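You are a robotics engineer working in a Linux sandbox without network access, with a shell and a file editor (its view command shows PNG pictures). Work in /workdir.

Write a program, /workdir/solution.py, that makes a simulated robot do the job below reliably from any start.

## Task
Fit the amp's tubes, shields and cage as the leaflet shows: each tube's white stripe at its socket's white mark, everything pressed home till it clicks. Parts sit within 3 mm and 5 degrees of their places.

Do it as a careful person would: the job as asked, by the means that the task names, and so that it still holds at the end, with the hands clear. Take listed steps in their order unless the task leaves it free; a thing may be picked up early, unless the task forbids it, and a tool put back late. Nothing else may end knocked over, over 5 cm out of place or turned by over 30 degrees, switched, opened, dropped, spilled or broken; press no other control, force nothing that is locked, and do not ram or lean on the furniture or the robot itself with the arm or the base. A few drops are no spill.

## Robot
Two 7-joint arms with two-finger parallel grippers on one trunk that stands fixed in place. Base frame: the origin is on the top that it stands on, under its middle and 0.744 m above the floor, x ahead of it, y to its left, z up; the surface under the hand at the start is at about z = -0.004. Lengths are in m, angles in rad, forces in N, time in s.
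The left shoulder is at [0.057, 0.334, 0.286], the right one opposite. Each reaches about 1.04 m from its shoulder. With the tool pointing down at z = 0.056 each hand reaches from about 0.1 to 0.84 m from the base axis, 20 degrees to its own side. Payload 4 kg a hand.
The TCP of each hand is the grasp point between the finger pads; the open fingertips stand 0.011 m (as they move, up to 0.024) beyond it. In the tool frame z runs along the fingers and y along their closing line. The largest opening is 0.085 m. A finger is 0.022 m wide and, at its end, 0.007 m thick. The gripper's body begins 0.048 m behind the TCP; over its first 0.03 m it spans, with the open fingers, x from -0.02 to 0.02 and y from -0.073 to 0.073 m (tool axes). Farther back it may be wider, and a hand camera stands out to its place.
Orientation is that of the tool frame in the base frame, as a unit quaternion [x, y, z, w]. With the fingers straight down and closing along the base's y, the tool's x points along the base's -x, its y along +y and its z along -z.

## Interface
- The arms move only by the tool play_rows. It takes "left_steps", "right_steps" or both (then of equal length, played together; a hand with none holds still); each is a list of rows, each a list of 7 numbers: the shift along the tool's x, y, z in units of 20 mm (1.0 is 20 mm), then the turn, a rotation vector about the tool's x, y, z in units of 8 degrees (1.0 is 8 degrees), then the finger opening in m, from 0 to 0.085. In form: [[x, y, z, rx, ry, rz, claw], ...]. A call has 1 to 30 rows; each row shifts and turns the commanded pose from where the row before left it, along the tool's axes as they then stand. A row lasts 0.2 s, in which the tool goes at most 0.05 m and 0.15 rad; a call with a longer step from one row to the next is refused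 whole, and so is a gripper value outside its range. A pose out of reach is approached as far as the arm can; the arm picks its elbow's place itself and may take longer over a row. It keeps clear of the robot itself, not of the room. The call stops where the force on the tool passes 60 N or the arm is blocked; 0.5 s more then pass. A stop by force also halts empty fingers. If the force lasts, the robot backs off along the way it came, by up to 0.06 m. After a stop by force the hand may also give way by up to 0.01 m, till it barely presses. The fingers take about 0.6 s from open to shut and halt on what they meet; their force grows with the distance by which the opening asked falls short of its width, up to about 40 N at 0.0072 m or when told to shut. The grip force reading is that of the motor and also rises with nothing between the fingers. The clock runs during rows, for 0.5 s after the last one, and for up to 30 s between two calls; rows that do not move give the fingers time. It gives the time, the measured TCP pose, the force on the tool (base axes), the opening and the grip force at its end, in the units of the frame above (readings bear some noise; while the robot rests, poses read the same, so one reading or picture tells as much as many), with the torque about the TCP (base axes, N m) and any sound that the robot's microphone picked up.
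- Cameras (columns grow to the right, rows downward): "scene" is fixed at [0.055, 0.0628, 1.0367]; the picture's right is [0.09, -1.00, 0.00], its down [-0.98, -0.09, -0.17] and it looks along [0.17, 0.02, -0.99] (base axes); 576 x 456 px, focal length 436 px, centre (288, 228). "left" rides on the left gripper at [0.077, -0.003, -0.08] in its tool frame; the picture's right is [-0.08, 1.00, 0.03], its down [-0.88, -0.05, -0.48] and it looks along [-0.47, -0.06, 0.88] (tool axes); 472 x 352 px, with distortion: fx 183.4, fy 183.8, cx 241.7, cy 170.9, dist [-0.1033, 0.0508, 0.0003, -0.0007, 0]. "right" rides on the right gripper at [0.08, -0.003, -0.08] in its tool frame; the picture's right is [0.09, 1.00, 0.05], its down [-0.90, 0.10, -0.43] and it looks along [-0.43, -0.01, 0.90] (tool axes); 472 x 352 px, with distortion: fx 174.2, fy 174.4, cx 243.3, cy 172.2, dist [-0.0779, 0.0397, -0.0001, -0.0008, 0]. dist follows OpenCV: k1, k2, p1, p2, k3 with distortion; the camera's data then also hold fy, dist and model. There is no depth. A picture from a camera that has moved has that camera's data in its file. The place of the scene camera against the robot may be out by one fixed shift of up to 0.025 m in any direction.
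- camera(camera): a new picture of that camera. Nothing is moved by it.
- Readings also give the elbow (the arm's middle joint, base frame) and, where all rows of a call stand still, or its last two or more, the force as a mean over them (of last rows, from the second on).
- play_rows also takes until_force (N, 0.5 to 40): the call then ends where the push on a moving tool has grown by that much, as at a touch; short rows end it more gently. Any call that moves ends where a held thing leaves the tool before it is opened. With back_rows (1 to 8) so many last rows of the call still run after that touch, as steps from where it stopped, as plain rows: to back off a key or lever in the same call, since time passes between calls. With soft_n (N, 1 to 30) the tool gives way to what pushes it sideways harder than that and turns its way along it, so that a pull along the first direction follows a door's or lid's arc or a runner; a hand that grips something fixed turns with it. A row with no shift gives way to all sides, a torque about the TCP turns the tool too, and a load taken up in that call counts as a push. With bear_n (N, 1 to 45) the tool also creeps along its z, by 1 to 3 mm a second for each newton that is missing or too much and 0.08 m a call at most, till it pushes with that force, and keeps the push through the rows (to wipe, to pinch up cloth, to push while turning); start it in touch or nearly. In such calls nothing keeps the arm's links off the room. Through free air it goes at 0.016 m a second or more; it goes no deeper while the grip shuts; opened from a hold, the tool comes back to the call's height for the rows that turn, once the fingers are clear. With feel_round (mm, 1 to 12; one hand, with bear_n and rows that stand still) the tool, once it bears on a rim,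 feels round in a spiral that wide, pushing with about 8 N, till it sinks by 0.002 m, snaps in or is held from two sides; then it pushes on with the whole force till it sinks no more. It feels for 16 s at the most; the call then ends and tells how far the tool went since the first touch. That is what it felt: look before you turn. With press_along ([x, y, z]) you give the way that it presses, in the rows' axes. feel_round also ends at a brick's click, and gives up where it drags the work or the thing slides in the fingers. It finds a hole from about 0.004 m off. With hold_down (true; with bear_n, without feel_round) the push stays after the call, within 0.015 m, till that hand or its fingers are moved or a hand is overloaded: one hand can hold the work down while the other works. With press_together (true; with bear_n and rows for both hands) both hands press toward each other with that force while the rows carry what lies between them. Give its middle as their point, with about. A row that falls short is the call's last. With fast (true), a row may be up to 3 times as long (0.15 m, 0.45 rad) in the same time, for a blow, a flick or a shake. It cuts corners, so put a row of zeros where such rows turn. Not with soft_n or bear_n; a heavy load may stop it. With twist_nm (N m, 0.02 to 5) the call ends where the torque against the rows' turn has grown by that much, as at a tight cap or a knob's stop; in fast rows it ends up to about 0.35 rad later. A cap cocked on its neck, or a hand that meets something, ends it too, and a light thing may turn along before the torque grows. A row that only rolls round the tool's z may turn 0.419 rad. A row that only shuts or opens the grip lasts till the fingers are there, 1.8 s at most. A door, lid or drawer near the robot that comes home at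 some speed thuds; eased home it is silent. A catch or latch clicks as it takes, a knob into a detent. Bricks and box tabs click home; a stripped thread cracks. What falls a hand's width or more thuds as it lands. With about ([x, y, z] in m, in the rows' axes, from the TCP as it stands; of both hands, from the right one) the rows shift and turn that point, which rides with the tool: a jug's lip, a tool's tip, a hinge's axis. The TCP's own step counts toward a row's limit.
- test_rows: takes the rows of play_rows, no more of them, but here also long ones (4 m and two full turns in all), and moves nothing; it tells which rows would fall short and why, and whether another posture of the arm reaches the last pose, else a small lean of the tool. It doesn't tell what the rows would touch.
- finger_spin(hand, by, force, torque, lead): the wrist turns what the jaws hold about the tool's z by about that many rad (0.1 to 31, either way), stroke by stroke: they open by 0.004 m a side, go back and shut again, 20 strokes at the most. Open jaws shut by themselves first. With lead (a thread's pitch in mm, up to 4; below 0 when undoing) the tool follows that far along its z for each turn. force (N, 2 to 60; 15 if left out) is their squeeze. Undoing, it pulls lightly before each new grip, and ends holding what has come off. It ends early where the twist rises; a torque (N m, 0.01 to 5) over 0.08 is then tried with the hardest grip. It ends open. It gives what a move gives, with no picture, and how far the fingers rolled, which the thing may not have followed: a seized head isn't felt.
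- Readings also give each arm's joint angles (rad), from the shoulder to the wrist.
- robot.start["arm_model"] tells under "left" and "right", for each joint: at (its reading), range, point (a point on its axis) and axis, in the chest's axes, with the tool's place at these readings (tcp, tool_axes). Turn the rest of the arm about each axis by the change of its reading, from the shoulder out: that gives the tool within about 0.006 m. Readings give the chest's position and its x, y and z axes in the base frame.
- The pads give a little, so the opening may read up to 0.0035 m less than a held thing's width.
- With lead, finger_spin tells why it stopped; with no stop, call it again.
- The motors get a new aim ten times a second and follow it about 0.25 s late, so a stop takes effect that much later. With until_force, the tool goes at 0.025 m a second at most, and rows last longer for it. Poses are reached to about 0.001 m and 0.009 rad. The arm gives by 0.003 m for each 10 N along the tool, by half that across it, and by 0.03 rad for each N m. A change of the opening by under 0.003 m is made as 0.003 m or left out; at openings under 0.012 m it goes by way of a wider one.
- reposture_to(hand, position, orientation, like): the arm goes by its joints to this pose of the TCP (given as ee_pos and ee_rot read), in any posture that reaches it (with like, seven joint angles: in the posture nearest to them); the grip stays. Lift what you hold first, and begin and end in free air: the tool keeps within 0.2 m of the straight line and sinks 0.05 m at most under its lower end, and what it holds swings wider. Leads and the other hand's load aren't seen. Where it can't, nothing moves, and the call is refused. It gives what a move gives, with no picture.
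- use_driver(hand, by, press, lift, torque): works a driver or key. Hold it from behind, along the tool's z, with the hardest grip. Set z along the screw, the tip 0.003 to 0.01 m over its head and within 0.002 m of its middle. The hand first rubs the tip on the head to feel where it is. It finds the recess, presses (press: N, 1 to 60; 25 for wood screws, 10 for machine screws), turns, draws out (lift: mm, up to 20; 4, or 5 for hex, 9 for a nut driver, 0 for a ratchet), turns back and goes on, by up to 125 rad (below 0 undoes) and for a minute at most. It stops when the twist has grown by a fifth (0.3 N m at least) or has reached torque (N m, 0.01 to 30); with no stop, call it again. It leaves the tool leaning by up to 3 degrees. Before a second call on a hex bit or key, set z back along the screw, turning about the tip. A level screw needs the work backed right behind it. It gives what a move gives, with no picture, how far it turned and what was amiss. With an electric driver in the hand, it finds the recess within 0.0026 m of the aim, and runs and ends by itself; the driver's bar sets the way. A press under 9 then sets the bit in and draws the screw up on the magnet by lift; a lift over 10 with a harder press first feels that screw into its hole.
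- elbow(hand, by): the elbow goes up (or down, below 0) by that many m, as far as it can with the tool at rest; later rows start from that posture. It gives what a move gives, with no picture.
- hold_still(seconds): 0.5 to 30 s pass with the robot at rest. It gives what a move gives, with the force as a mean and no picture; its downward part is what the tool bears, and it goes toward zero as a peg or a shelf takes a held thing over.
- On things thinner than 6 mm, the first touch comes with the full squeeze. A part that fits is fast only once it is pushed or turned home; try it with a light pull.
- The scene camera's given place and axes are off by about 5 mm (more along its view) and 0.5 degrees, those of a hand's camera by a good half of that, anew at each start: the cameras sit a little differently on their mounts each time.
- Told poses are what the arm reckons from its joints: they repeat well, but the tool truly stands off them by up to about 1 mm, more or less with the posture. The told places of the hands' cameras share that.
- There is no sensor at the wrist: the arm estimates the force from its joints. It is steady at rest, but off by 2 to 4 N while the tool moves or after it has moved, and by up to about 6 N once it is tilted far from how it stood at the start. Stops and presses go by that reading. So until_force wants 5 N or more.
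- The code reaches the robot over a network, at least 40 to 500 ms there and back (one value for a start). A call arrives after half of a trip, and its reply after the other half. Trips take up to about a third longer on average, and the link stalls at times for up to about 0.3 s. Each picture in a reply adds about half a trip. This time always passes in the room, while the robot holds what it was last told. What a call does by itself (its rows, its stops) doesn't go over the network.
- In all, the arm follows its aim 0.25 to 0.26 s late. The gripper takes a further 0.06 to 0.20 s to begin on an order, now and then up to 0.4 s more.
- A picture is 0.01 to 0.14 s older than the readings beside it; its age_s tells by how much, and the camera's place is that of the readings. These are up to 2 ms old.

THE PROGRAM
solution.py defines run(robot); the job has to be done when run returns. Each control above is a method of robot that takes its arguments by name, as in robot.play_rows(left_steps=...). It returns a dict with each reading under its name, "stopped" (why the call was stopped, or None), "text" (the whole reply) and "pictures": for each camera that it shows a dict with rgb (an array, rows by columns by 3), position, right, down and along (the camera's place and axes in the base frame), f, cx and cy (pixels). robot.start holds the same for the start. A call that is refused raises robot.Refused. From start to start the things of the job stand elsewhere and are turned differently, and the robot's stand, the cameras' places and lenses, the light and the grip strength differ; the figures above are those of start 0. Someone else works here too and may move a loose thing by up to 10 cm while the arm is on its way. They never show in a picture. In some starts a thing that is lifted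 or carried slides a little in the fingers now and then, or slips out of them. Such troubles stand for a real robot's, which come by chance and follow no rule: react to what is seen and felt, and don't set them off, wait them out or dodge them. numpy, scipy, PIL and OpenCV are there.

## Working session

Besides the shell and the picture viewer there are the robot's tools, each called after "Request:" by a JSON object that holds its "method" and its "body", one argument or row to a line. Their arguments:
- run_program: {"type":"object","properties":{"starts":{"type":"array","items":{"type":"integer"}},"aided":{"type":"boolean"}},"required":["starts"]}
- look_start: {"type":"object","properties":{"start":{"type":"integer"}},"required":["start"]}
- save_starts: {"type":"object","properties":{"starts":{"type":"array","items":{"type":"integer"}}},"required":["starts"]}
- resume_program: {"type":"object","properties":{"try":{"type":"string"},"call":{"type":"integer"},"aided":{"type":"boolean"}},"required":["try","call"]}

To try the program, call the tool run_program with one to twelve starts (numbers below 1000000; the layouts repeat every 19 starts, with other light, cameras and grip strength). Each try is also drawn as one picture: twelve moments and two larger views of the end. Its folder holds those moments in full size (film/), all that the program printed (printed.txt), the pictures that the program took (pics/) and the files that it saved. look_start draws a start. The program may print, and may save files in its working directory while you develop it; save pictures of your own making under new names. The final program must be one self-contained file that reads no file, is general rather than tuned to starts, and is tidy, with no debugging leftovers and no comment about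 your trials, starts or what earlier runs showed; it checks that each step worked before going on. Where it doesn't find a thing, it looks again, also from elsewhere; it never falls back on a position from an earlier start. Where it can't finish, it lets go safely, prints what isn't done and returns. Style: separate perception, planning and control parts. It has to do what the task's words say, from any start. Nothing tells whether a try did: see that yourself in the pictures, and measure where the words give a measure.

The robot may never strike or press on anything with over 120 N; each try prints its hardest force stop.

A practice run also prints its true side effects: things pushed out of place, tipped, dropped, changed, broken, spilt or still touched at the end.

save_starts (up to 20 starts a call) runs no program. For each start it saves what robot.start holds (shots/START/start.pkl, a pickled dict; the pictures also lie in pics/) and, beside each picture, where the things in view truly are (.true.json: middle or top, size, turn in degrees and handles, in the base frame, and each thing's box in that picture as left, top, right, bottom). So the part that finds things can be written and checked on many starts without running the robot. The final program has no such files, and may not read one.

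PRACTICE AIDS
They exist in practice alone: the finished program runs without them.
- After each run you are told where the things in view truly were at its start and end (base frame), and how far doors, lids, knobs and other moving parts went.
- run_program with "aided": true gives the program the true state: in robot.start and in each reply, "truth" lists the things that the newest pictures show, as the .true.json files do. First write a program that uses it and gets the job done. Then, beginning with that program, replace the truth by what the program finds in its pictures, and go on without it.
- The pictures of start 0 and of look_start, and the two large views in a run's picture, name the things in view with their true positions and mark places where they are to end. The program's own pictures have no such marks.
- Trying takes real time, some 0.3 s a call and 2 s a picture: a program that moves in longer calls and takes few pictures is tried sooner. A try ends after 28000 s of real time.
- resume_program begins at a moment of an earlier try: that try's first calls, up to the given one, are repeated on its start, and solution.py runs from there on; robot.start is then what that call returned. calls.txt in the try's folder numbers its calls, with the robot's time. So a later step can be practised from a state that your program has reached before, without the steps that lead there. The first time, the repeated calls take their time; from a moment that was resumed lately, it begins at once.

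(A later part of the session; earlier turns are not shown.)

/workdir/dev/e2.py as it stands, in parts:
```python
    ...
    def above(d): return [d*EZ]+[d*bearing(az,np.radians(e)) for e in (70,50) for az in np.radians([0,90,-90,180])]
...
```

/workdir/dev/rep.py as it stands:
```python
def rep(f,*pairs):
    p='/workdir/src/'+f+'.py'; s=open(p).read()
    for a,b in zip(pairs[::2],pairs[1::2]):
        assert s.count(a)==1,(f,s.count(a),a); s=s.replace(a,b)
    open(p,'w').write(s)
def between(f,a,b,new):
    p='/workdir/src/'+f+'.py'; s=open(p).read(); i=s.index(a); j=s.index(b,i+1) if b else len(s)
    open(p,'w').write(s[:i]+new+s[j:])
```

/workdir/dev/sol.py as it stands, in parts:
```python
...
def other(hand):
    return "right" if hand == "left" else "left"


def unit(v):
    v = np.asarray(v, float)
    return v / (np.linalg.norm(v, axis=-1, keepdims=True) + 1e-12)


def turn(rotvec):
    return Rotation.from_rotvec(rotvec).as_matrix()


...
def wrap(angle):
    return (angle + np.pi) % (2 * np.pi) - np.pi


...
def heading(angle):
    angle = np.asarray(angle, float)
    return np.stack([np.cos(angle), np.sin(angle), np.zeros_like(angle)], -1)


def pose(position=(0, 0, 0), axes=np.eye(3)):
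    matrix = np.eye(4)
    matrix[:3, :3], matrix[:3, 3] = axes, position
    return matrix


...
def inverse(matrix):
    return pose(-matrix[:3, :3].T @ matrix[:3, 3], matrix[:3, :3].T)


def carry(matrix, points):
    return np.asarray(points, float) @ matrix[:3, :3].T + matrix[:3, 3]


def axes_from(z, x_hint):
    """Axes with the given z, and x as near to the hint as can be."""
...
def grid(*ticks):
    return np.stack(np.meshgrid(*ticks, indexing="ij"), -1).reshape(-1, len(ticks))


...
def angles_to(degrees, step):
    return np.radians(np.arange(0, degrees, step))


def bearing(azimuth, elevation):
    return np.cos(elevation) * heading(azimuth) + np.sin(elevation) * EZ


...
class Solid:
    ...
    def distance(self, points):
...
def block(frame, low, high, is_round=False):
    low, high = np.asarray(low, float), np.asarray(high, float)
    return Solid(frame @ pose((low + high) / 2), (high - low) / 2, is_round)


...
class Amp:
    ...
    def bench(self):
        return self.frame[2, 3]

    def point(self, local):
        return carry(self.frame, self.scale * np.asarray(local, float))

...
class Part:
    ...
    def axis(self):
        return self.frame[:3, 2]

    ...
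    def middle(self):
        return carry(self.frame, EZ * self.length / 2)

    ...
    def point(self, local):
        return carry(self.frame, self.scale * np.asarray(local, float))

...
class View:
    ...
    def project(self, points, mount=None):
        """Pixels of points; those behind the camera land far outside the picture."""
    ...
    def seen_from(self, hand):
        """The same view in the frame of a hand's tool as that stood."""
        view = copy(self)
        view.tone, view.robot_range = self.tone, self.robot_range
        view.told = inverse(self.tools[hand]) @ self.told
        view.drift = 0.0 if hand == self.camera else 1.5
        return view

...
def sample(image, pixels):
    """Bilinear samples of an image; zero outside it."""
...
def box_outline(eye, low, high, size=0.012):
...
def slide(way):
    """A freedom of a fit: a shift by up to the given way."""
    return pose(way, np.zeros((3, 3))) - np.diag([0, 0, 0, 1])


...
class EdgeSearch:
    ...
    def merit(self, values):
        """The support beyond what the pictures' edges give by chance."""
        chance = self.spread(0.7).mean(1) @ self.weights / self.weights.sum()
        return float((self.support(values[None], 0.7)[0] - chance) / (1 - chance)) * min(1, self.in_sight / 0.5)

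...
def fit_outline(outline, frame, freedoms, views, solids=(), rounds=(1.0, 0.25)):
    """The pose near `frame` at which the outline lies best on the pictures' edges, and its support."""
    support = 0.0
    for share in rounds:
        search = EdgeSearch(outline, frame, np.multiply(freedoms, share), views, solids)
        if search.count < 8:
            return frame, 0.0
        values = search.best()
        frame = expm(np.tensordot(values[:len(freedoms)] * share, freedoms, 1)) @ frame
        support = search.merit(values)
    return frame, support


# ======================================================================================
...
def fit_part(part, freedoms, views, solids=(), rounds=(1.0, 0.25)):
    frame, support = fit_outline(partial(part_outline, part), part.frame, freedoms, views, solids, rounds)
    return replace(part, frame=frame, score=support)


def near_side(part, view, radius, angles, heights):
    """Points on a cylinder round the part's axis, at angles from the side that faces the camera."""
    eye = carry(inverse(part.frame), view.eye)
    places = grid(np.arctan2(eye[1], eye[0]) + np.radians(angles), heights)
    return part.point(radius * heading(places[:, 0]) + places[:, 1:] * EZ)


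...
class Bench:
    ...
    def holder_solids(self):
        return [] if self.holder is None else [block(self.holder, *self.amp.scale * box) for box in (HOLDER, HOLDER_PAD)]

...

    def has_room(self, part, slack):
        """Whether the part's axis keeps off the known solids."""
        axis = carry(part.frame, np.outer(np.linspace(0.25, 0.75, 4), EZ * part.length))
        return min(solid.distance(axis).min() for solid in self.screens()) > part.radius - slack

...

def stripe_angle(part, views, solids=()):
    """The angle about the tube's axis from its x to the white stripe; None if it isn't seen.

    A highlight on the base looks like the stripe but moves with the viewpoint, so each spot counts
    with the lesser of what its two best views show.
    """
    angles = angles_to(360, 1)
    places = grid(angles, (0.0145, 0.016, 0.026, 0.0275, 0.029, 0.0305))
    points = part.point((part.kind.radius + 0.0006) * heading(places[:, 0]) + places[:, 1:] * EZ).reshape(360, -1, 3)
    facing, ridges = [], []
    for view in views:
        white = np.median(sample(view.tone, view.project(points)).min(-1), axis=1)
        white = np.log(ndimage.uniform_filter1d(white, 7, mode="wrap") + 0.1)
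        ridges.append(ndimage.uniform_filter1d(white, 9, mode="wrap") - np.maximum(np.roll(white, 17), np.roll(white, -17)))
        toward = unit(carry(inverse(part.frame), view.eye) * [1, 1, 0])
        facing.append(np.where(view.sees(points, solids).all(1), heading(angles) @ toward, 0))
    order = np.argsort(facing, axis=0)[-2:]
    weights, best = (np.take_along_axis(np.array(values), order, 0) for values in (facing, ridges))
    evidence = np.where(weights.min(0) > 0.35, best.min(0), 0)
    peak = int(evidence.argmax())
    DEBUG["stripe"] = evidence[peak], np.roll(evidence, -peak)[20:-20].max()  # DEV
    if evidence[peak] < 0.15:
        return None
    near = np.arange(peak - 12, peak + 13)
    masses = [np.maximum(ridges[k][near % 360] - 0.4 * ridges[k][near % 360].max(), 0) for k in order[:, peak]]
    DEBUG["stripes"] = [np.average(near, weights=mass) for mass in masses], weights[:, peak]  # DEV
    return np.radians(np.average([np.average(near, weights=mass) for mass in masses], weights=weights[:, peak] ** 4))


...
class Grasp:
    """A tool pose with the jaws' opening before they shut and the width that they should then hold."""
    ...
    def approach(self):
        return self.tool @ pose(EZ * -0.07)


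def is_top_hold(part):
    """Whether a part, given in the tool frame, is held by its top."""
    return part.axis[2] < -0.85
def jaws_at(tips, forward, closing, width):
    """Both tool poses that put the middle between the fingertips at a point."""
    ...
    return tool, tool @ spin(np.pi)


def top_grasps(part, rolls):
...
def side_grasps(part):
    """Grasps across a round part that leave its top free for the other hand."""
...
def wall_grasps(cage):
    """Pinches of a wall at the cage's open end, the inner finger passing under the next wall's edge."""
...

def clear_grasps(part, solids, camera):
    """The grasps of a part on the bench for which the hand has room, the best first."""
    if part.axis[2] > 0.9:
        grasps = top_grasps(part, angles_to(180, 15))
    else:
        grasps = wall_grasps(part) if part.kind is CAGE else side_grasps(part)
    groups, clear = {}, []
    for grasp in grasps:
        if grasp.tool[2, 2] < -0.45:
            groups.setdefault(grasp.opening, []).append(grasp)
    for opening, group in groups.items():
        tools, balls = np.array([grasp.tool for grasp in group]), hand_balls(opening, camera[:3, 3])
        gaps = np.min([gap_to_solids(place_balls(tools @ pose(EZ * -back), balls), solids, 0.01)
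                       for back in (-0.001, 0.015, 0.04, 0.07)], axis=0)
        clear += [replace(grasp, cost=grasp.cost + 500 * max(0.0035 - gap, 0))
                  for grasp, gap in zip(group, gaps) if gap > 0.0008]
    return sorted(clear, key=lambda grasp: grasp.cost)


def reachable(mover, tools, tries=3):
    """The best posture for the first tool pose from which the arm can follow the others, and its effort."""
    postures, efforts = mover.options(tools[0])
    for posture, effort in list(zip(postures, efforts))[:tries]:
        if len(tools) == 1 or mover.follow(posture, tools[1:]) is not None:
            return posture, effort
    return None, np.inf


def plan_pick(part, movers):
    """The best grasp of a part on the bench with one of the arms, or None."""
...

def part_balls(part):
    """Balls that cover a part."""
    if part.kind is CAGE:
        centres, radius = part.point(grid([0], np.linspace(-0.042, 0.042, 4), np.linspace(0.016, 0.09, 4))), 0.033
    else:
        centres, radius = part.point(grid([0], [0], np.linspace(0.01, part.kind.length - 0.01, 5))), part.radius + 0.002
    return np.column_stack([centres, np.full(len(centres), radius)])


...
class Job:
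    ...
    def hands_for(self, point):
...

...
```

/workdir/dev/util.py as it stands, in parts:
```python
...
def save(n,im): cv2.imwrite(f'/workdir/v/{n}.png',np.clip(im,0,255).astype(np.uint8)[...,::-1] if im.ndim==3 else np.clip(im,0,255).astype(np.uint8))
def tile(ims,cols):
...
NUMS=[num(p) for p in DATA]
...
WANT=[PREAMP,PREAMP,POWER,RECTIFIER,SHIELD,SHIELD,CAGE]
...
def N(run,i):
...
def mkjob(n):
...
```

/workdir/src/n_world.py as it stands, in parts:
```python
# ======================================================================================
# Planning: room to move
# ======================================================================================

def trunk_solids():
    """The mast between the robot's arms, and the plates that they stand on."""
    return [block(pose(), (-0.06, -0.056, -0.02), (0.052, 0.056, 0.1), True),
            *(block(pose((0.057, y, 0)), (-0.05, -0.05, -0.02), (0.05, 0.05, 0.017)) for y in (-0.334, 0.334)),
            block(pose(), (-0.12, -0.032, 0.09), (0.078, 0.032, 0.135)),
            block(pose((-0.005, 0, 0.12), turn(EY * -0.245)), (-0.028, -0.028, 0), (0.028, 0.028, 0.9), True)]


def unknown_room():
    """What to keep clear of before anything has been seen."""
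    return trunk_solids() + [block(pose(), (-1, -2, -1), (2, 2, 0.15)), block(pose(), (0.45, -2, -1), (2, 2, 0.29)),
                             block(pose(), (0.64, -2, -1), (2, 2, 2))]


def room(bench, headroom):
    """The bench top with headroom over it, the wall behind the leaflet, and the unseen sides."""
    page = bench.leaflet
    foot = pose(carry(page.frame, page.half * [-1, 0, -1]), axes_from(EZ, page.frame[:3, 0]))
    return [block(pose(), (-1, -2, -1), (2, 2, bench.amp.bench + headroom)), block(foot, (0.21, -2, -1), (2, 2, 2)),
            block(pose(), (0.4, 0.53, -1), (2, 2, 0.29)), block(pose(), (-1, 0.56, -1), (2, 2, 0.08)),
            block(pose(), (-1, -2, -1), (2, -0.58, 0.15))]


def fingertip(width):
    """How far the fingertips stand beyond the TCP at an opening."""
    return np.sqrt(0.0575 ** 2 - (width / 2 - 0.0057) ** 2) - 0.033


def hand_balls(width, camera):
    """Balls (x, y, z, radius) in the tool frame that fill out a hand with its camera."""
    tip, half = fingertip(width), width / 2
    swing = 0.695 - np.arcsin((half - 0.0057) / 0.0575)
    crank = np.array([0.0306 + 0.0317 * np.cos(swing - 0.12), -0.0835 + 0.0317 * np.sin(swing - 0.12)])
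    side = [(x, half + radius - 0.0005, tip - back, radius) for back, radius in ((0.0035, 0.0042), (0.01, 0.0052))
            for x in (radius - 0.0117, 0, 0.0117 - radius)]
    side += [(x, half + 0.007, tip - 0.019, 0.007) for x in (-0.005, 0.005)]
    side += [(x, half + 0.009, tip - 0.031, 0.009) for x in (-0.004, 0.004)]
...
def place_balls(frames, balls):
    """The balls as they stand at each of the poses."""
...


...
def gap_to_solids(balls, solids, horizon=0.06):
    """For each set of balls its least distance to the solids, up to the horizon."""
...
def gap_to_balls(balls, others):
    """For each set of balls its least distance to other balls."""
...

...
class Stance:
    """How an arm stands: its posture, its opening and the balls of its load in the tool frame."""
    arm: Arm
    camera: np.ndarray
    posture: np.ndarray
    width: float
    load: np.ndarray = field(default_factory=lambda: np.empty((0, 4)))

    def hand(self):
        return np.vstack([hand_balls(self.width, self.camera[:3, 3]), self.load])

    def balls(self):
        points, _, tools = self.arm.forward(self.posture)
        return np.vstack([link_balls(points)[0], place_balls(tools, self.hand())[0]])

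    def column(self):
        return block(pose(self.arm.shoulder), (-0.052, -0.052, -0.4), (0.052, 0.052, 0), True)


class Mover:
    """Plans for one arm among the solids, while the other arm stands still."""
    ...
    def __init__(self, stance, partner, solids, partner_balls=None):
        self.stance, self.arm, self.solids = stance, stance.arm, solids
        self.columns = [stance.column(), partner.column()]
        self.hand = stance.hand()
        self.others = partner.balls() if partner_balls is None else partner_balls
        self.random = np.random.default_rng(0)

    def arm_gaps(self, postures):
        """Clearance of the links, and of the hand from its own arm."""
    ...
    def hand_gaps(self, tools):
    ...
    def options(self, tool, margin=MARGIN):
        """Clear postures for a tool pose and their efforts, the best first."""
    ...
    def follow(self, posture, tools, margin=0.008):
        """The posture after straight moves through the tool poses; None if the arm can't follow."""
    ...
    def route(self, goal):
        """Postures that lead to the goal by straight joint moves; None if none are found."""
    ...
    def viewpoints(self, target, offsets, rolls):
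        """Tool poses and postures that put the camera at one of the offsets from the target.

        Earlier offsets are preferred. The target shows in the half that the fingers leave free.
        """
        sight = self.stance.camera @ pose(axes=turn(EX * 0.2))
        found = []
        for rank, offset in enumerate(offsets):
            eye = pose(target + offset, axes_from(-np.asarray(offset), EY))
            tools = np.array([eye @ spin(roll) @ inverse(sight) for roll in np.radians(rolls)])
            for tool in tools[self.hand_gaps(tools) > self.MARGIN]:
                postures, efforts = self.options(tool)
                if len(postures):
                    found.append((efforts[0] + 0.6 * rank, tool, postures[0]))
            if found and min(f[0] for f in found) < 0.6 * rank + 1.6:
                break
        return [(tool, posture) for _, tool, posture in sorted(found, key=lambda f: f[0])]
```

View /workdir/v/a.png

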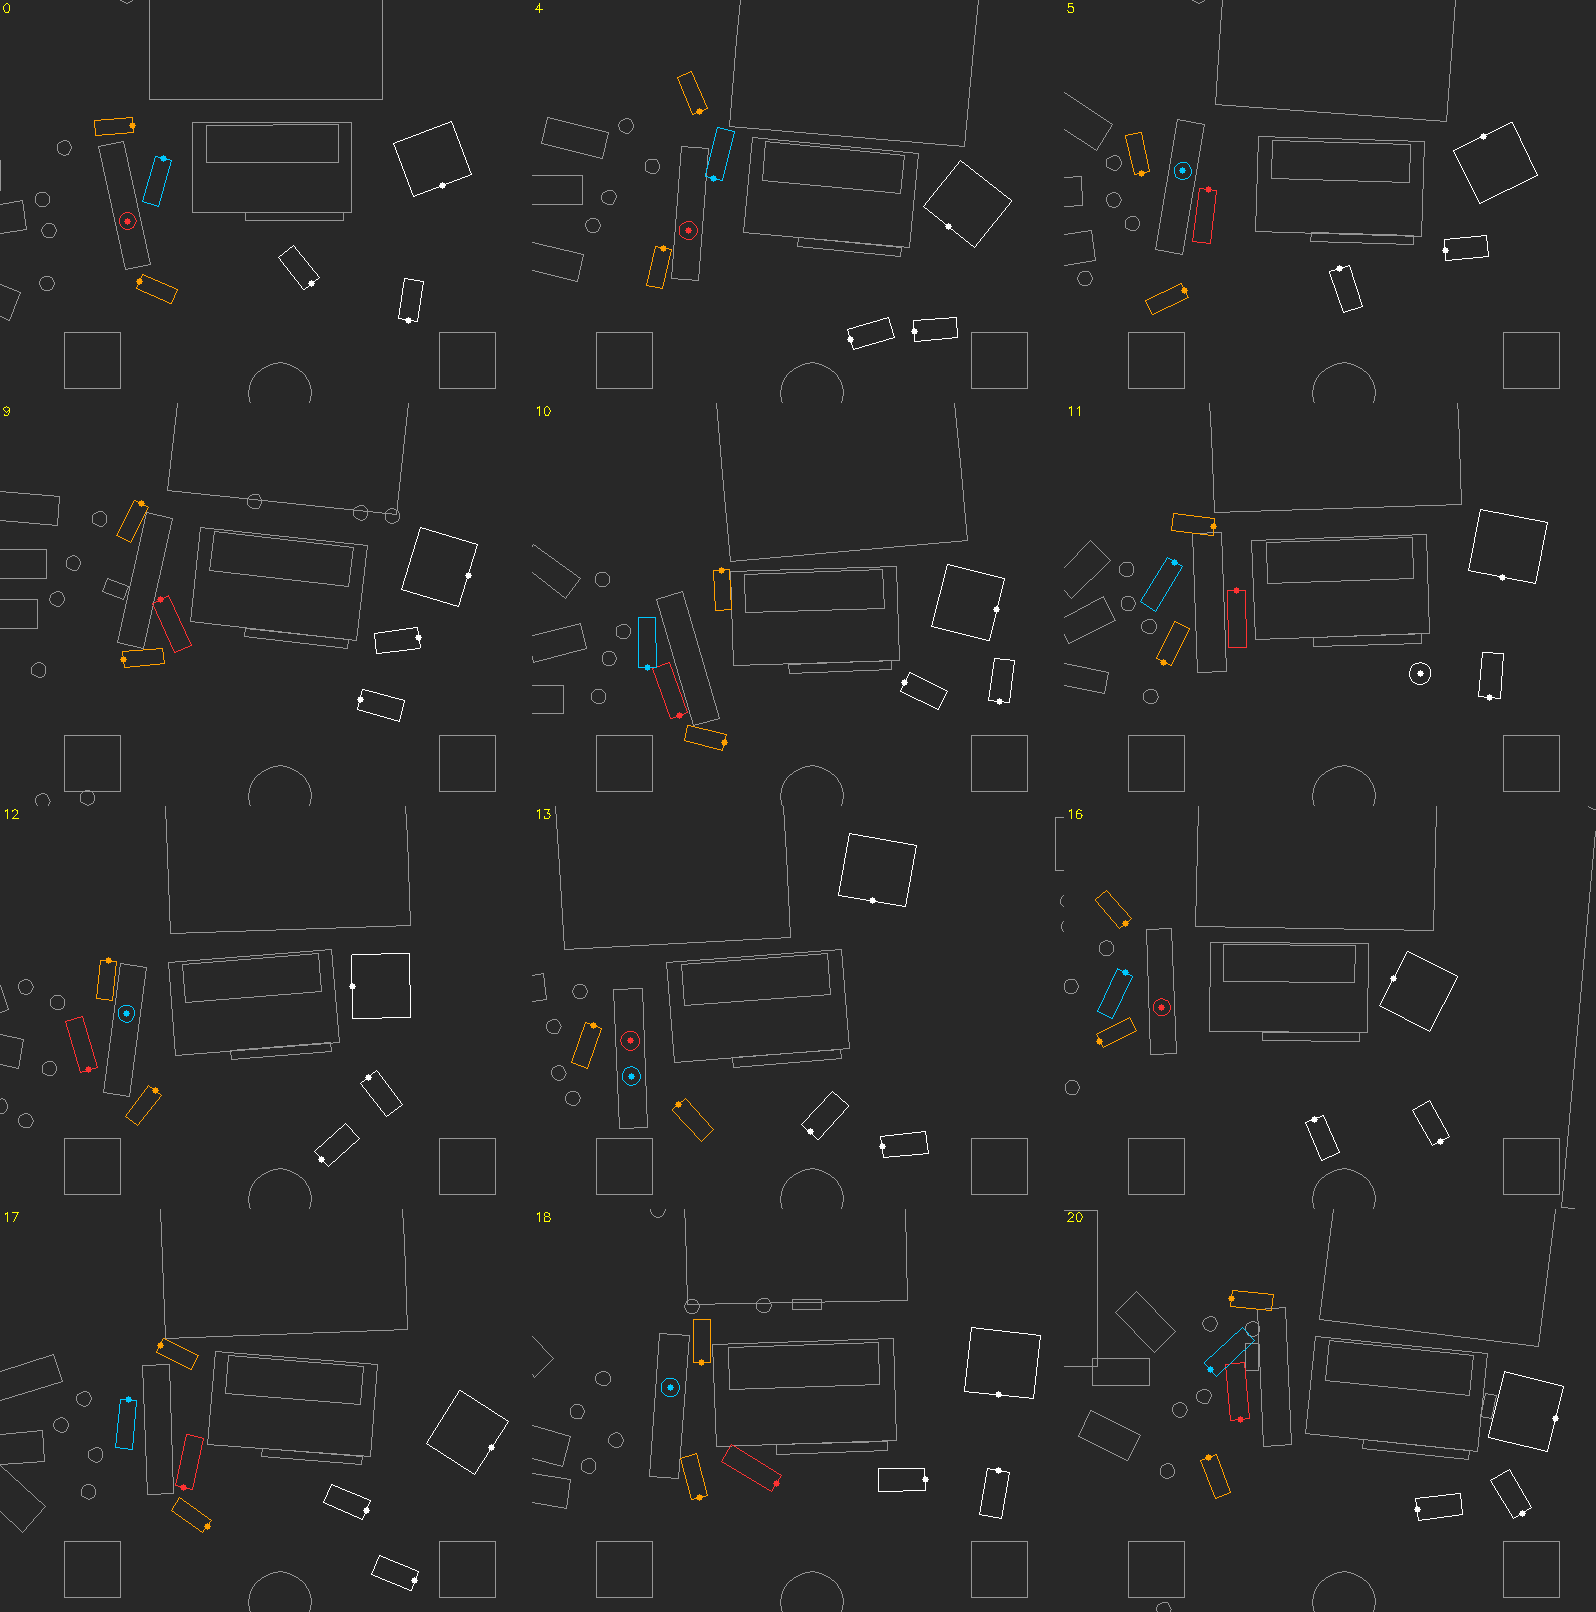

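```bash
cd /workdir && python3 - <<'E'
exec(open('dev/rep.py').read())
rep('p_grasp','''        return self.tool @ pose(EZ * -0.07)
''','''        return self.tool @ pose(EZ * -0.07)

    def moved(self, matrix):
        return replace(self, tool=matrix @ self.tool)
''')
between('p_grasp','def clear_grasps','def part_balls','''def grasps_of(part):
    """The grasps of a loose part that come from above."""
    if part.axis[2] > 0.9:
        grasps = top_grasps(part, angles_to(180, 15))
    else:
        grasps = wall_grasps(part) if part.kind is CAGE else side_grasps(part)
    return [grasp for grasp in grasps if grasp.tool[2, 2] < -0.45]


def clear_grasps(grasps, solids, camera, motions=(), least=0.0008):
    """The grasps for which the hand has room, also through the motions; the best first."""
    groups, clear = {}, []
    for grasp in grasps:
        groups.setdefault(grasp.opening, []).append(grasp)
    for opening, group in groups.items():
        tools, balls = np.array([grasp.tool for grasp in group]), hand_balls(opening, camera[:3, 3])
        stages = [tools @ pose(EZ * -back) for back in (-0.001, 0.015, 0.04, 0.07)] + [m @ tools for m in motions]
        gaps = np.full(len(tools), 0.01)
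        for stage in stages:
            if (left := gaps > least).any():
                gaps[left] = np.minimum(gaps[left], gap_to_solids(place_balls(stage[left], balls), solids, 0.01))
        clear += [replace(grasp, cost=grasp.cost + 500 * max(0.0035 - gap, 0))
                  for grasp, gap in zip(group, gaps) if gap > least]
    return sorted(clear, key=lambda grasp: grasp.cost)


def plan_grasp(grasps, stances, solids, motions=(), least=0.0008):
    """The best of the grasps that an arm can reach, lead through the motions and lift; or None.

    Earlier stances are preferred. The other arm is taken to be out of the way.
    """
    best, tried = None, set()
    for rank, (hand, stance) in enumerate(stances.items()):
        clear = clear_grasps(grasps, solids + [s.column() for s in stances.values()], stance.camera, motions, least)
        if not clear:
            break
        mover = Mover(stance, stances[other(hand)], solids, NO_BALLS)
        for grasp in clear:
            if best is not None and grasp.cost + 0.7 * rank > best.cost - 0.3:
                break
            key = (hand, *np.round(grasp.tool[:3, :3], 2).ravel(), *np.round(grasp.tool[:3, 3] / 0.04))
            if key not in tried:
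                tried.add(key)
                path = [grasp.approach, grasp.tool] + [motion @ grasp.tool for motion in motions]
                posture, effort = reachable(mover, path + [pose(EZ * 0.07) @ path[-1]])
                cost = grasp.cost + 0.7 * rank + 0.1 * effort
                if posture is not None and (best is None or cost < best.cost):
                    best = replace(grasp, cost=cost, hand=hand, posture=posture)
    return best


''')
rep('n_world','def trunk_solids():','NO_BALLS = np.empty((0, 4))\n\n\ndef trunk_solids():','default_factory=lambda: np.empty((0, 4))','default_factory=NO_BALLS.copy')
for f in ('p_grasp','r_body','t_job'):
    p=f'src/{f}.py'; s=open(p).read(); open(p,'w').write(s.replace('np.empty((0, 4))','NO_BALLS'))
rep('f_bench','''    def has_room(self''','''    def in_holder(self, part):
        return self.holder is not None and part.axis[2] > 0.9 and self.holder_solids()[0].distance(part.frame[:3, 3]) < 0

    def with_holder_moved(self, matrix):
        return replace(self, holder=matrix @ self.holder,
                       loose=[part.moved(matrix) if self.in_holder(part) else part for part in self.loose])

    def has_room(self''')
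open('src/q_shove.py','w').write('''# ======================================================================================
# Planning: making room to grasp a part
# ======================================================================================

HOLDER_LEEWAY = (0.038, np.radians(21))


@dataclass
class Shove:
    """A hand that slides a part, or else the holder, over the bench by a shift (x, y, angle)."""
    part: Part
    grasp: Grasp
    shift: np.ndarray
    motions: np.ndarray


def pressing_holds(part):
    """Fingertips that bear on a lying part from above; a round one they straddle."""
    if part.kind is CAGE:
        top = part.middle + EZ * (np.abs(part.frame[2, :3]) @ part.solid().half)
        for angle, pitch in grid(angles_to(180, 30), (0, 0.35, -0.35)):
            closing = heading(angle)
            if part.solid().distance(top + 0.042 * closing) < 0.003:
                for tool in jaws_at(top + EZ * 0.011 * abs(np.sin(pitch)), turn(closing * pitch) @ -EZ, closing, 0.07):
                    yield Grasp(tool, 0.07, 0.07, abs(pitch))
        return
    down = axes_from(part.axis, -EZ)[:, 0]
    for height, roll, pitch in grid((0.0225, 0.038, 0.05), (0, 0.2, -0.2, 0.4, -0.4), (0, 0.3, -0.3, 0.6, -0.6)):
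        across = turn(part.axis * roll) @ down
        tips = part.point(EZ * height) - across * (0.75 * part.radius + 0.011 * abs(np.sin(pitch)))
        forward, opening = np.cos(pitch) * across + np.sin(pitch) * part.axis, 1.3 * part.radius
        for tool in jaws_at(tips, forward, np.cross(across, part.axis), opening):
            yield Grasp(tool, opening, opening, 3 * abs(roll) + 2 * abs(pitch) + 20 * abs(height - 0.038))


def holder_grasps(holder, scale):
    width = 2 * scale * HOLDER[1, 1]
    for along, pitch in grid(np.linspace(-0.1, 0.1, 11), (0, 0.3, -0.3, 0.55, -0.55)):
        for tool in jaws_at(scale * np.array([along, 0, 0.013]), turn(EY * pitch) @ -EZ, EY, width):
            yield Grasp(holder @ tool, width + 0.016, width, 6 * abs(along) + abs(pitch))


def free_slides(balls, centre, shifts, solids):
    """Those of the shifts about a centre that run the balls into nothing, each with its motions."""
    stages = shifts[:, None] * np.linspace(0, 1, 9)[:, None]
    motions = np.tile(np.eye(4), stages.shape[:2] + (1, 1))
    motions[..., :3, :3] = turn(stages.reshape(-1, 3) * EZ).reshape(stages.shape + (3,))
    motions[..., :3, 3] = stages * [1, 1, 0] + centre - motions[..., :3, :3] @ centre
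    placed = place_balls(motions, balls)
    free = np.ones(len(shifts), bool)
    for solid in solids:
        gaps = gap_to_solids(placed, [solid], 0.01).reshape(stages.shape[:2])
        free &= gaps.min(1) >= min(gaps[0, 0] - 0.0005, 0.006)
    return list(zip(shifts[free], motions[free, 1:]))


def shifts_round(lengths, degrees, along):
    ways = grid(lengths, np.arctan2(along[1], along[0]) + angles_to(360, 22.5), np.radians(degrees))
    return np.unique((ways[:, :1] * heading(ways[:, 1]) + ways[:, 2:] * EZ).round(6), axis=0)


def rim_balls(solid):
    """Small balls along a box's edges."""
    points = carry(solid.frame, np.vstack([box_outline(sign * np.ones(3), -solid.half, solid.half, 0.04)
                                           for sign in (1, -1)]).reshape(-1, 3))
    return np.unique(np.column_stack([points, np.full(len(points), 0.001)]).round(5), axis=0)


def part_slides(part, solids):
    if part.kind is CAGE:
        balls, degrees = rim_balls(part.solid()), range(-120, 121, 30)
    else:
        balls, degrees = part_balls(part) - [0, 0, 0, 0.002], range(-60, 61, 30)
    shifts = shifts_round((0, 0.015, 0.03, 0.05, 0.08, 0.12, 0.17), degrees, part.axis)
    ends = part.middle + shifts
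    in_reach = (ends[:, 0] > min(0.12, part.middle[0])) & (np.abs(ends[:, 1]) < max(0.42, abs(part.middle[1])))
    return free_slides(balls, part.middle, shifts[in_reach & shifts.any(1)], solids)


def holder_slides(bench, so_far):
    if bench.holder is None:
        return []
    shifts = shifts_round((0, 0.018, 0.036), range(-20, 21, 10), bench.holder[:3, 0])
    total = shifts + so_far
    allowed = (np.hypot(*total.T[:2]) < HOLDER_LEEWAY[0]) & (np.abs(total[:, 2]) < HOLDER_LEEWAY[1]) & shifts.any(1)
    rest = replace(bench, holder=None, loose=[part for part in bench.loose if not bench.in_holder(part)])
    outline = block(bench.holder, *bench.amp.scale * (HOLDER_PAD + [(0, 0, 0.008), (0, 0, 0.012)]))
    return free_slides(rim_balls(outline), bench.holder[:3, 3], shifts[allowed], room(rest, 0) + rest.solids())


def plan_shove(part, bench, stances, holder_shift):
    """The first step of the least sliding of the holder and of the part that makes it easy to grasp."""
    def cost(shift):
        return 0.8 + 20 * np.hypot(*shift[:2]) + abs(shift[2])

    easy = [grasp.moved(inverse(part.frame)) for grasp in grasps_of(part)
            if grasp.cost < 1.7 and grasp.opening > grasp.width + 0.015]
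    easy = list({tuple(grasp.tool[:3, :3].round(2).ravel()): grasp
                 for grasp in sorted(easy, key=lambda grasp: -grasp.cost)}.values())
    index = bench.loose.index(part)
    queue = [(0.0, None, None)] + [(cost(shift), (shift, motions), None)
                                   for shift, motions in holder_slides(bench, holder_shift)]
    for _ in range(2500):
        if not queue:
            break
        so_far, holder_slide, part_slide = queue.pop(min(range(len(queue)), key=lambda i: queue[i][0]))
        after = bench if holder_slide is None else bench.with_holder_moved(holder_slide[1][-1])
        moved = after.loose[index]
        solids = room(after, 0) + after.solids(moved)
        if part_slide is None and abs(moved.axis[2]) < 0.5:
            queue += [(so_far + 0.8 + cost(way[0]), holder_slide, way) for way in part_slides(moved, solids)]
        frame = moved.frame if part_slide is None else part_slide[1][-1] @ moved.frame
        if not so_far or not plan_grasp([grasp.moved(frame) for grasp in easy], stances, solids, least=0.0025):
            continue
        shoves = []
        if holder_slide is not None:
            grasps = list(holder_grasps(bench.holder, bench.amp.scale))
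            others = room(bench, 0) + replace(bench, holder=None).solids()
            shoves.append(Shove(None, plan_grasp(grasps, stances, others, holder_slide[1], 0.002), *holder_slide))
        if part_slide is not None:
            shoves.append(Shove(part, plan_grasp(list(pressing_holds(moved)), stances, solids, part_slide[1]), *part_slide))
        if all(shove.grasp for shove in shoves):
            DEBUG["shoves"] = shoves, _  # DEV
            return shoves[0]
    return None
''')
E
cat > dev/t_pick.py <<'E'
exec(open('/workdir/dev/util.py').read())
import time
for n in list(map(int,sys.argv[1:])) or NUMS:
    j=mkjob(n); body=j.body; s=f'{n} '; hs=np.zeros(3)
    st=lambda part:{h:body.stance(h) for h in j.hands_for(part.middle)}
    for kind in WANT:
      for it in range(4):
        opts=[]
        for part in [p for p in j.bench.loose if p.kind is kind]:
            g=plan_grasp(grasps_of(part),st(part),j.solids(part, 0))
            opts.append((g.cost if g else 99,part,g))
        if not opts: break
        c,part,g=min(opts,key=lambda o:o[0]); 
        if c>1.5 or it: s+=f' {kind.name[:3]} '+(f'{c:.1f}{g.hand[0]}' if g else f'NONE')
        if c>2.5:
            t=time.time(); sh=plan_shove(part,j.bench,st(part),hs)
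            if sh:
                s+=f" [{'P' if sh.part else 'H'}{sh.grasp.hand[0]} {sh.grasp.cost:.1f} {sh.shift[0]*1e3:.0f},{sh.shift[1]*1e3:.0f},{np.degrees(sh.shift[2]):.0f} n{DEBUG['shoves'][1]} {time.time()-t:.0f}s]"
                if sh.part: part.frame=sh.motions[-1]@part.frame
                else: j.bench=j.bench.with_holder_moved(sh.motions[-1]); hs+=sh.shift
                continue
            s+=f' [FAIL {time.time()-t:.0f}s]'
        j.bench.loose.remove(part); break
    print(s,flush=True)
E
(python3 dev/t_pick.py 0 1 2 3 4 5 6 7 8 9 10 & python3 dev/t_pick.py 11 12 13 14 15 16 17 18 20 22 28; wait) 2>&1 | sort -n
```

```text
                      ^^^^^^^^^
                      ^^^^^^^^^
    g=plan_grasp(grasps_of(part),st(part),j.solids(part, 0))
    g=plan_grasp(grasps_of(part),st(part),j.solids(part, 0))
    posture, effort = reachable(mover, path + [pose(EZ * 0.07) @ path[-1]])
    posture, effort = reachable(mover, path + [pose(EZ * 0.07) @ path[-1]])
  File "/workdir/dev/t_pick.py", line 10, in <module>
  File "/workdir/dev/t_pick.py", line 10, in <module>
  File "/workdir/src/p_grasp.py", line 123, in plan_grasp
  File "/workdir/src/p_grasp.py", line 123, in plan_grasp
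NameError: name 'reachable' is not defined
NameError: name 'reachable' is not defined
Traceback (most recent call last):
Traceback (most recent call last):
```

```bash
cd /workdir && python3 - <<'E'
exec(open('dev/rep.py').read())
rep('p_grasp','def plan_grasp(','''def reachable(mover, tools, tries=3):
    """The best posture for the first tool pose from which the arm can follow the others, and its effort."""
    postures, efforts = mover.options(tools[0])
    for posture, effort in list(zip(postures, efforts))[:tries]:
        if len(tools) == 1 or mover.follow(posture, tools[1:]) is not None:
            return posture, effort
    return None, np.inf


def plan_grasp(''')
E
(python3 dev/t_pick.py 0 1 2 3 4 5 6 7 8 9 10 & python3 dev/t_pick.py 11 12 13 14 15 16 17 18 20 22 28; wait) 2>&1 | sort -n
```

```text
0  pre 2.9l [Hl 0.4 -18,3,0 n1 0s] pre 0.2l cag NONE [Pr 0.1 0,0,30 n132 80s] cag 0.2r
1 
2  cag 1.6r
3 
4  pre NONE [Hl 0.4 -17,-6,10 n2 0s] pre 1.0r pow 3.3l [Pl 0.1 0,0,60 n33 1s] pow 1.0l
5  rec 3.6l [Hl 0.2 3,18,0 n4 0s] rec 0.3l cag NONE [Pr 0.1 -20,-22,0 n100 62s] cag 0.7r
6  pre 2.3l
7 
8  pre 1.5l
9  pre NONE [Pl 0.7 -27,-14,0 n7 0s] pre 1.0r pre NONE [Pl 0.4 44,-23,0 n24 0s] pre 0.7l rec 3.6l [Pl 0.1 -50,-2,0 n20 0s] rec 0.8l
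10  pre 1.7r pre NONE [Pl 1.3 33,37,0 n54 1s] pre 0.3l rec NONE [Hl 0.6 0,0,20 n2 0s] rec 1.5r
11  pre NONE [Hl 1.0 -13,12,-20 n7 1s] pre 0.3l rec NONE [Pl 1.3 -80,-1,0 n128 2s] rec 0.9l
12  pre 1.5r pre NONE [Hr 1.0 -2,-18,0 n4 0s] pre 0.7l shi 1.8l cag NONE [Pr 0.1 0,-15,30 n117 63s] cag 0.7r
13  pre 1.6l rec NONE [Hl 1.0 18,1,0 n8 1s] rec 0.2l
14 
15  pre 2.2l pow 4.1l [Hr 1.4 0,0,20 n2 0s] pow 0.3l
16  pre 2.2l cag NONE [Pr 0.1 -7,-13,30 n167 90s] cag 0.6r
17  pre 4.0l [Pl 0.1 22,45,0 n19 1s] pre 0.4l pow 2.5l rec 3.3l [Hl 0.1 0,0,-20 n2 0s] rec 0.6l
18  pre NONE [Hl 0.9 0,0,20 n964 6s] pre NONE [Pl 1.3 15,-0,-60 n94 3s] pre 0.4l rec 1.6l
20  pow NONE [Pl 0.6 -11,28,0 n26 1s] pow 0.3l
22 
28  pre NONE [Pl 0.7 -26,-14,0 n8 0s] pre 1.0l pre NONE [Hl 0.9 -35,8,0 n2 0s] pre 0.2l pow 3.2l [Pl 0.1 9,12,0 n4 0s] pow 0.2l rec 3.1l [Hl 0.4 10,15,-10 n3 0s] rec 0.7l
```

```bash
cd /workdir && python3 - <<'E'
exec(open('dev/rep.py').read())
rep('q_shove','''def holder_slides(bench, so_far):
    if bench.holder is None:
        return []''','''def holder_slides(bench, part, so_far):
    if bench.holder is None or bench.holder_solids()[0].distance(part.middle) > 0.1:
        return []''','holder_slides(bench, holder_shift)','holder_slides(bench, part, holder_shift)')
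rep('cc_edges','''        support = search.merit(values)
''','''        support = search.merit(values)
        for view in views:
            view.centre = view.centre + view.drift * values[-2:]
''','''and its support."""
    support = 0.0''','''and its support.

    Views that may have drifted are brought into line with it.
    """
    support = 0.0''')
rep('g_held','def stripe_angle','''def slide_between(part, hand, before, after):
    """How far a part held by its top has slid along its axis between two pictures of that hand's camera."""
    step, textures = 0.0004, []
    for view in (before.seen_from(hand), after.seen_from(hand)):
        heights = np.arange(0.006, part.kind.length + 0.03, step)
        points = near_side(part, view, part.kind.top_radius, range(-40, 41, 8), heights).reshape(-1, len(heights), 3)
        rise = ndimage.gaussian_filter1d(np.log(sample(view.tone, view.project(points)) + 0.1), 2, axis=1, order=1)
        textures.append(rise / np.sqrt(ndimage.gaussian_filter1d((rise ** 2).mean(-1, keepdims=True), 10, axis=1) + 0.008 ** 2))
    lags = np.arange(-10, 40)
    match = np.array([np.mean(textures[0] * np.roll(textures[1], lag, axis=1)) for lag in lags])
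    DEBUG["slide"] = np.array([match.max(), match[8:13].max(), match[17:].max()]) / np.sqrt(np.mean(textures[0] ** 2) * np.mean(textures[1] ** 2))  # DEV
    return float(lags[match.argmax()] * step)


def stripe_angle''')
E
cat > dev/s3.py <<'E'
exec(open('/workdir/dev/util.py').read())
for r,a,b in [('017_start0',11,12),('017_start7',11,12)]+[('017_start8',*x) for x in [(14,15),(35,36),(58,59),(73,74),(88,89),(110,111),(135,136),(152,153),(172,173),(11,14),(11,15),(35,58),(135,152)]]:
    k=N(r,a); p=k['found']
    print(a,b,p.kind.name,slide_between(p,k['hand'],k['views'][-1],N(r,b)['views'][-1])*1e3,DEBUG['slide'])
E
python3 dev/s3.py
```

```text
11 12 preamp tube -0.4 [0.7151 0.7151 0.0357]
11 12 preamp tube 0.8 [0.3659 0.3659 0.2225]
14 15 preamp tube 0.0 [0.5267 0.5267 0.0325]
35 36 preamp tube 1.2000000000000002 [0.4042 0.3883 0.3033]
58 59 preamp tube -2.0 [0.3177 0.2278 0.0747]
73 74 power tube 0.4 [0.4525 0.4525 0.1917]
88 89 rectifier 0.0 [0.4907 0.4907 0.14  ]
110 111 shield -0.4 [0.4261 0.4261 0.0466]
135 136 shield 0.0 [0.495  0.495  0.0339]
152 153 shield -0.4 [0.3274 0.3274 0.0978]
172 173 cage 0.0 [0.7539 0.7539 0.0442]
11 14 preamp tube 5.6 [ 0.3068 -0.0312  0.3068]
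11 15 preamp tube 6.0 [0.2754 0.1271 0.2754]
35 58 preamp tube 2.0 [0.3181 0.2396 0.2676]
135 152 shield 2.4000000000000004 [0.1047 0.045  0.0999]
```

```bash
cd /workdir && cat > dev/s3.py <<'E'
exec(open('/workdir/dev/util.py').read())
def z(p,h,v):
    f=fit_part(p,[slide(EZ*.012),slide(EY*.0005)],[v.seen_from(h)],(),(1,.3))
    return '%.1f (%.2f)'%((f.middle-p.middle)[2]*1e3,f.score)
ims=[]
for r,a,b in [('017_start0',11,12),('017_start7',11,12)]+[('017_start8',*x) for x in [(14,15),(35,36),(58,59),(73,74),(88,89),(110,111),(135,136),(152,153),(172,173),(11,14),(11,15),(35,58),(135,152)]]:
    k=N(r,a); p=k['found']
    print(a,b,p.kind.name,z(p,k['hand'],k['views'][-1]),z(p,k['hand'],N(r,b)['views'][-1]))
    for v in (k['views'][-1],N(r,b)['views'][-1]):
        v=v.seen_from(k['hand']); heights = np.arange(0.0, .13, .0004)
        pts=near_side(p, v, p.kind.top_radius, range(-70, 71, 3), heights).reshape(-1, len(heights), 3)
        ims.append(sample(v.tone,v.project(pts)).transpose(1,0,2)*130)
save('a',tile(ims,30))
E
python3 dev/s3.py
```

```text
11 12 preamp tube 0.9 (0.70) 0.4 (0.67)
11 12 preamp tube 4.7 (0.63) 4.5 (0.83)
14 15 preamp tube 0.2 (0.39) 0.8 (0.60)
35 36 preamp tube 1.0 (0.35) 2.8 (0.22)
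58 59 preamp tube 2.5 (0.68) 1.9 (0.37)
73 74 power tube -1.9 (0.62) -1.6 (0.60)
88 89 rectifier 1.5 (0.62) 1.2 (0.61)
110 111 shield 2.6 (0.31) 2.4 (0.68)
135 136 shield 2.0 (0.54) 2.3 (0.61)
152 153 shield 3.3 (0.38) 3.7 (0.45)
172 173 cage 0.7 (0.69) 0.5 (0.57)
11 14 preamp tube -1.1 (0.53) 3.8 (0.71)
11 15 preamp tube -1.1 (0.53) 4.0 (0.77)
35 58 preamp tube 1.0 (0.35) 2.4 (0.67)
135 152 shield 2.0 (0.54) -12.6 (0.32)
```

View /workdir/v/a.png

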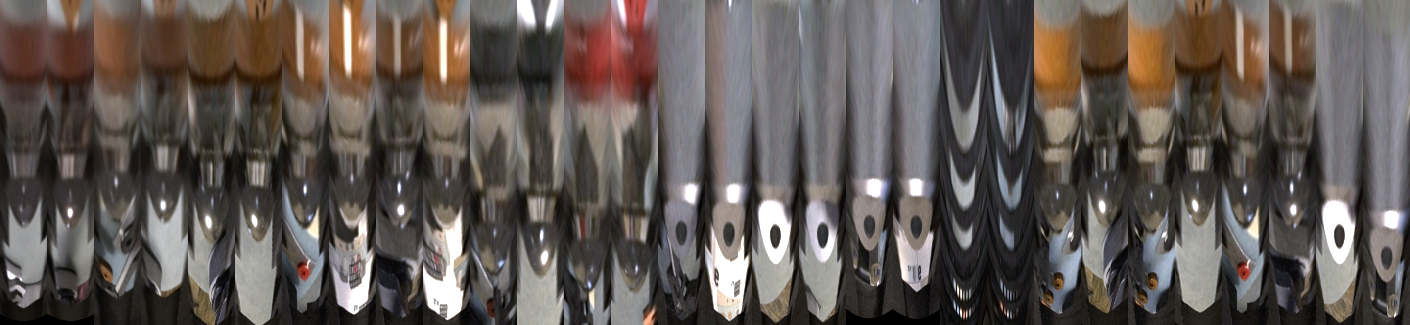

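```bash
cd /workdir && python3 - <<'E'
exec(open('dev/rep.py').read())
between('g_held','def slide_between','def stripe_angle','''def apparent_depth(part, hand, view):
    """How far out of the hand its own camera shows a part that it holds by its top; a slide changes that."""
    return fit_part(part, [slide(EZ * 0.012), slide(EY * 0.0005)], [view.seen_from(hand)], (), (1.0, 0.3)).middle[2]


''')
rep('n_world','''            eye = pose(target + offset, axes_from(-np.asarray(offset), EY))
''','''            line = np.column_stack([target + np.outer(np.linspace(0.12, 1, 30), offset), np.zeros(30)])[None]
            if len(self.others) and self.needs_clear_line and gap_to_balls(line, self.others)[0] < 0.008:
                continue
            eye = pose(target + offset, axes_from(-np.asarray(offset), EY))
''','''        self.others = partner.balls() if partner_balls is None else partner_balls
''','''        self.others = partner.balls() if partner_balls is None else partner_balls
        self.needs_clear_line = partner_balls is None
''','''            if found and min(f[0] for f in found) < 0.6 * rank + 1.6:''','''            if len(found) > 2 and min(f[0] for f in found) < 0.6 * rank + 1.6:''')
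E
cat > dev/t_watch.py <<'E'
exec(open('/workdir/dev/util.py').read())
import time
def parked(j,hand):
    place = np.array([0.38, 0.4 if hand == "left" else -0.4, 0.36]); m=j.body.mover(hand,j.solids())
    return replace(j.body.stance(hand),posture=reachable(m,[pose(place,DOWN)])[0])
for n in map(int,sys.argv[1:]):
    j=mkjob(n); amp=j.bench.amp; P={h:parked(j,h) for h in HANDS}; s=f'{n} amp {amp.frame[:2,3]} '
    front=np.arctan2(-amp.frame[1,0],-amp.frame[0,0])
    for kind,place in (STEPS[0],STEPS[3]):
        seat=Part(kind,amp.scale,pose(amp.point(place),amp.frame[:3,:3]))
        for h in HANDS:
            s+=f' | {kind.name[:3]} {h[0]}:'
            for roll in (0,60,120,180,240,300):
                g=next(top_grasps(seat,[np.radians(roll+90)])); tool=pose(EZ*.009)@g.tool
                H=replace(P[h],width=g.width); q,_=reachable(Mover(H,P[other(h)],j.solids()),[tool])
                if q is None: s+=' X'; continue
                m=Mover(P[other(h)],replace(H,posture=q),j.solids())
                opts=sorted(grid((.14,.18,.22),(0,25,-25,45,-45),(25,40,55)),key=lambda o:o[0]/np.cos(np.radians(o[1]))/np.cos(np.radians(o[2]))**.5)
                t=seat.point([-kind.radius,0,.03])
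                vp=m.viewpoints(t,[d*bearing(front+np.radians(a),np.radians(e)) for d,a,e in opts],range(0,360,30))
                if not vp: s+=' -'; continue
                e=(vp[0][0]@m.stance.camera)[:3,3]-t
                s+=f" {np.linalg.norm(e)*100:.0f}/{abs(np.degrees(wrap(np.arctan2(e[1],e[0])-front))):.0f}"+('' if m.route(vp[0][1]) is not None else '!')
    print(s,flush=True)
E
(python3 dev/t_watch.py 0 3 7 10  & python3 dev/t_watch.py 11 13 15 18; wait) 2>&1 | sort -n
```

```text
0 amp [0.368  0.0138]  | pre l: 14/25 14/0 14/0 14/0 14/0 14/0 | pre r: 18/25 22/0 18/0 14/0 18/25 18/0 | rec l: 14/25! 14/0 14/0 14/0 14/0 14/0 | rec r: 14/0 14/0 14/0 14/0 14/0 14/0
3 amp [ 0.3492 -0.0633]  | pre l: 14/25! 14/0 14/0 14/0 14/0 14/0 | pre r: 14/25! 14/25! 18/0 14/25! 14/25! 18/0 | rec l: 18/0 18/0 18/0 18/0 18/0 14/0 | rec r: 14/0! 14/0! 14/0 14/0! 14/0! 14/0
7 amp [ 0.3211 -0.0214]  | pre l: 14/25! 14/25! 14/25 14/25 14/0 14/0 | pre r: 18/25 14/25 14/0 14/0 14/0 14/0 | rec l: 22/0 18/0! 22/0 18/0! 18/0! 14/25 | rec r: 14/25! 14/25 14/25 14/25 14/25 14/25!
10 amp [ 0.2845 -0.0067]  | pre l: 18/0! 18/0! 18/0! 18/0! 18/0! 18/0! | pre r: 22/0 14/25! 22/0 22/0 22/0 22/0 | rec l: 22/0 22/0 22/0 22/0 22/0 14/25 | rec r: 14/25! 14/0! 14/25! 14/25 14/25 14/25!
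11 amp [0.335  0.0042]  | pre l: 14/25! 14/0! 14/0! 14/0! 14/0! 14/0! | pre r: 18/25 18/25 22/0 22/0 22/0 22/0 | rec l: 18/25 14/0 14/0 14/0 14/0 14/0 | rec r: 14/25 14/0 14/0 14/25 14/0 14/0
13 amp [0.3068 0.0939]  | pre l: 14/25! 14/0! 14/0! 14/0! 14/0 14/0! | pre r: 18/0 18/0 18/0 18/25! 14/0! 18/0 | rec l: 14/25! 14/0! 14/0! 14/0! 14/0! 14/0! | rec r: 14/0! 14/0! 14/0! 14/0! 14/0! 14/0!
15 amp [0.3175 0.034 ]  | pre l: 14/25! 14/0 14/0! 14/0! 14/0 14/0! | pre r: 18/0 18/0 18/0 18/0 18/0 18/0 | rec l: 22/25! 14/25! 18/0 18/0 14/25! 18/0 | rec r: 14/0 14/0 14/0 14/0 14/0 14/0
18 amp [0.3343 0.0119]  | pre l: 14/0! 14/0! 14/0! 14/0! 14/0! 14/0! | pre r: 14/25 14/25 22/0! 22/0! 22/0! 22/0! | rec l: 18/25 18/0 18/0 18/0 18/0 14/0 | rec r: 14/25 14/25 14/0 14/25 14/25 14/25!
```

```bash
cd /workdir && python3 - <<'E'
s=open('dev/t_watch.py').read()
s=s.replace("    print(s,flush=True)","""                if s[-1]=='!' and os.environ.get('V'):
                    q=vp[0][1]; pts=m.arm.forward(q)[0][0]; L=np.linspace(m.stance.posture,q,10)
                    np.set_printoptions(precision=2); print(other(h),q,'eff %.1f'%m.effort(q[None])[0],'elb',pts[3],'wr',pts[5],'tcp',vp[0][0][:3,3],'el %.0f'%np.degrees(np.arcsin(unit(e)[2])),(m.arm_gaps(L)*100).astype(int),(m.hand_gaps(m.arm.forward(L)[2])*100).astype(int))
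    print(s,flush=True)""")
open('dev/t_watch.py','w').write(s)
E
sed 's/(0,60,120,180,240,300)/(0,120)/' dev/t_watch.py > /tmp/tw.py; (V=1 python3 /tmp/tw.py 13 & V=1 python3 /tmp/tw.py 3; wait)
```

```text
right [1.59 0.85 0.   1.86 1.18 1.1  2.59] eff 2.0 elb [ 0.06 -0.02  0.56] wr [0.05 0.12 0.28] tcp [0.31 0.08 0.11] el 40 [6 6 6 6 6 1 1 4 4 5] [ 6  6  6  6  6  1 -4 -3 -3  2]
left [-1.46 -0.95 -2.82  1.8   0.8   1.07  2.96] eff 3.8 elb [ 0.   -0.01  0.53] wr [ 0.08 -0.13  0.25] tcp [0.31 0.   0.1 ] el 40 [ 6  6  6  6  0 -9 -4 -2  0  1] [ 6  6  6  4 -1 -6 -4 -2 -1  1]
left [-0.84 -1.43 -1.9   1.54 -0.21  0.78 -2.08] eff 2.9 elb [-0.23  0.03  0.34] wr [-0.02 -0.19  0.23] tcp [ 0.25 -0.18  0.09] el 40 [ 6  6  6  6  6  2 -2 -5 -1  2] [ 6  6  6  6  5  0 -3 -1 -2  1]
3 amp [ 0.3492 -0.0633]  | pre l: 14/25! 14/0 | pre r: 14/25! 18/0 | rec l: 18/0 18/0 | rec r: 14/0! 14/0
right [ 1.55  0.97 -0.3   1.54  1.33  1.28  2.67] eff 2.2 elb [0.07 0.02 0.52] wr [-0.02  0.19  0.28] tcp [0.23 0.23 0.1 ] el 40 [6 6 6 6 6 3 1 0 1 2] [ 6  6  6  6  6  6  1 -3 -4  2]
right [ 1.45  1.12 -0.54  1.79  1.66  1.61 -2.4 ] eff 2.9 elb [0.11 0.04 0.47] wr [-0.05  0.11  0.21] tcp [0.23 0.18 0.08] el 40 [6 6 6 6 6 4 5 6 4 2] [ 6  6  6  6  6  6  1 -3 -1  1]
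right [ 1.54  1.09 -0.27  1.69 -2.12 -1.57 -0.03] eff 3.8 elb [0.08 0.04 0.48] wr [-0.01  0.15  0.2 ] tcp [0.25 0.02 0.08] el 40 [ 6  6  6  0 -4 -7 -2  0  0  1] [ 6  6 -2 -2  2  6  6  6  1  1]
right [1.62 0.78 0.   1.86 0.92 1.13 2.3 ] eff 1.9 elb [ 0.05 -0.03  0.58] wr [0.04 0.12 0.31] tcp [0.27 0.04 0.11] el 40 [ 6  6  6  6  1 -6 -5  0  2  2] [ 6  6  6  6  1 -5 -6 -5 -2  1]
left [1.59 0.83 0.   1.71 0.84 1.2  2.45] eff 1.9 elb [0.06 0.02 0.57] wr [ 0.05 -0.16  0.31] tcp [ 0.26 -0.07  0.11] el 40 [ 6  6  6  6  2 -5 -4  0  0  3] [ 6  6  6  6  1 -6 -6 -4 -2  2]
left [1.69 0.92 0.   1.75 0.9  1.24 2.78] eff 2.1 elb [ 0.03 -0.    0.54] wr [ 0.   -0.15  0.26] tcp [ 0.25 -0.06  0.09] el 40 [ 6  6  6  6  0 -9 -3 -1  1  2] [ 6  6  6  6  0 -6 -4 -3  0  1]
13 amp [0.3068 0.0939]  | pre l: 14/25! 14/0! | pre r: 18/0 18/0 | rec l: 14/25! 14/0! | rec r: 14/0! 14/0!
```

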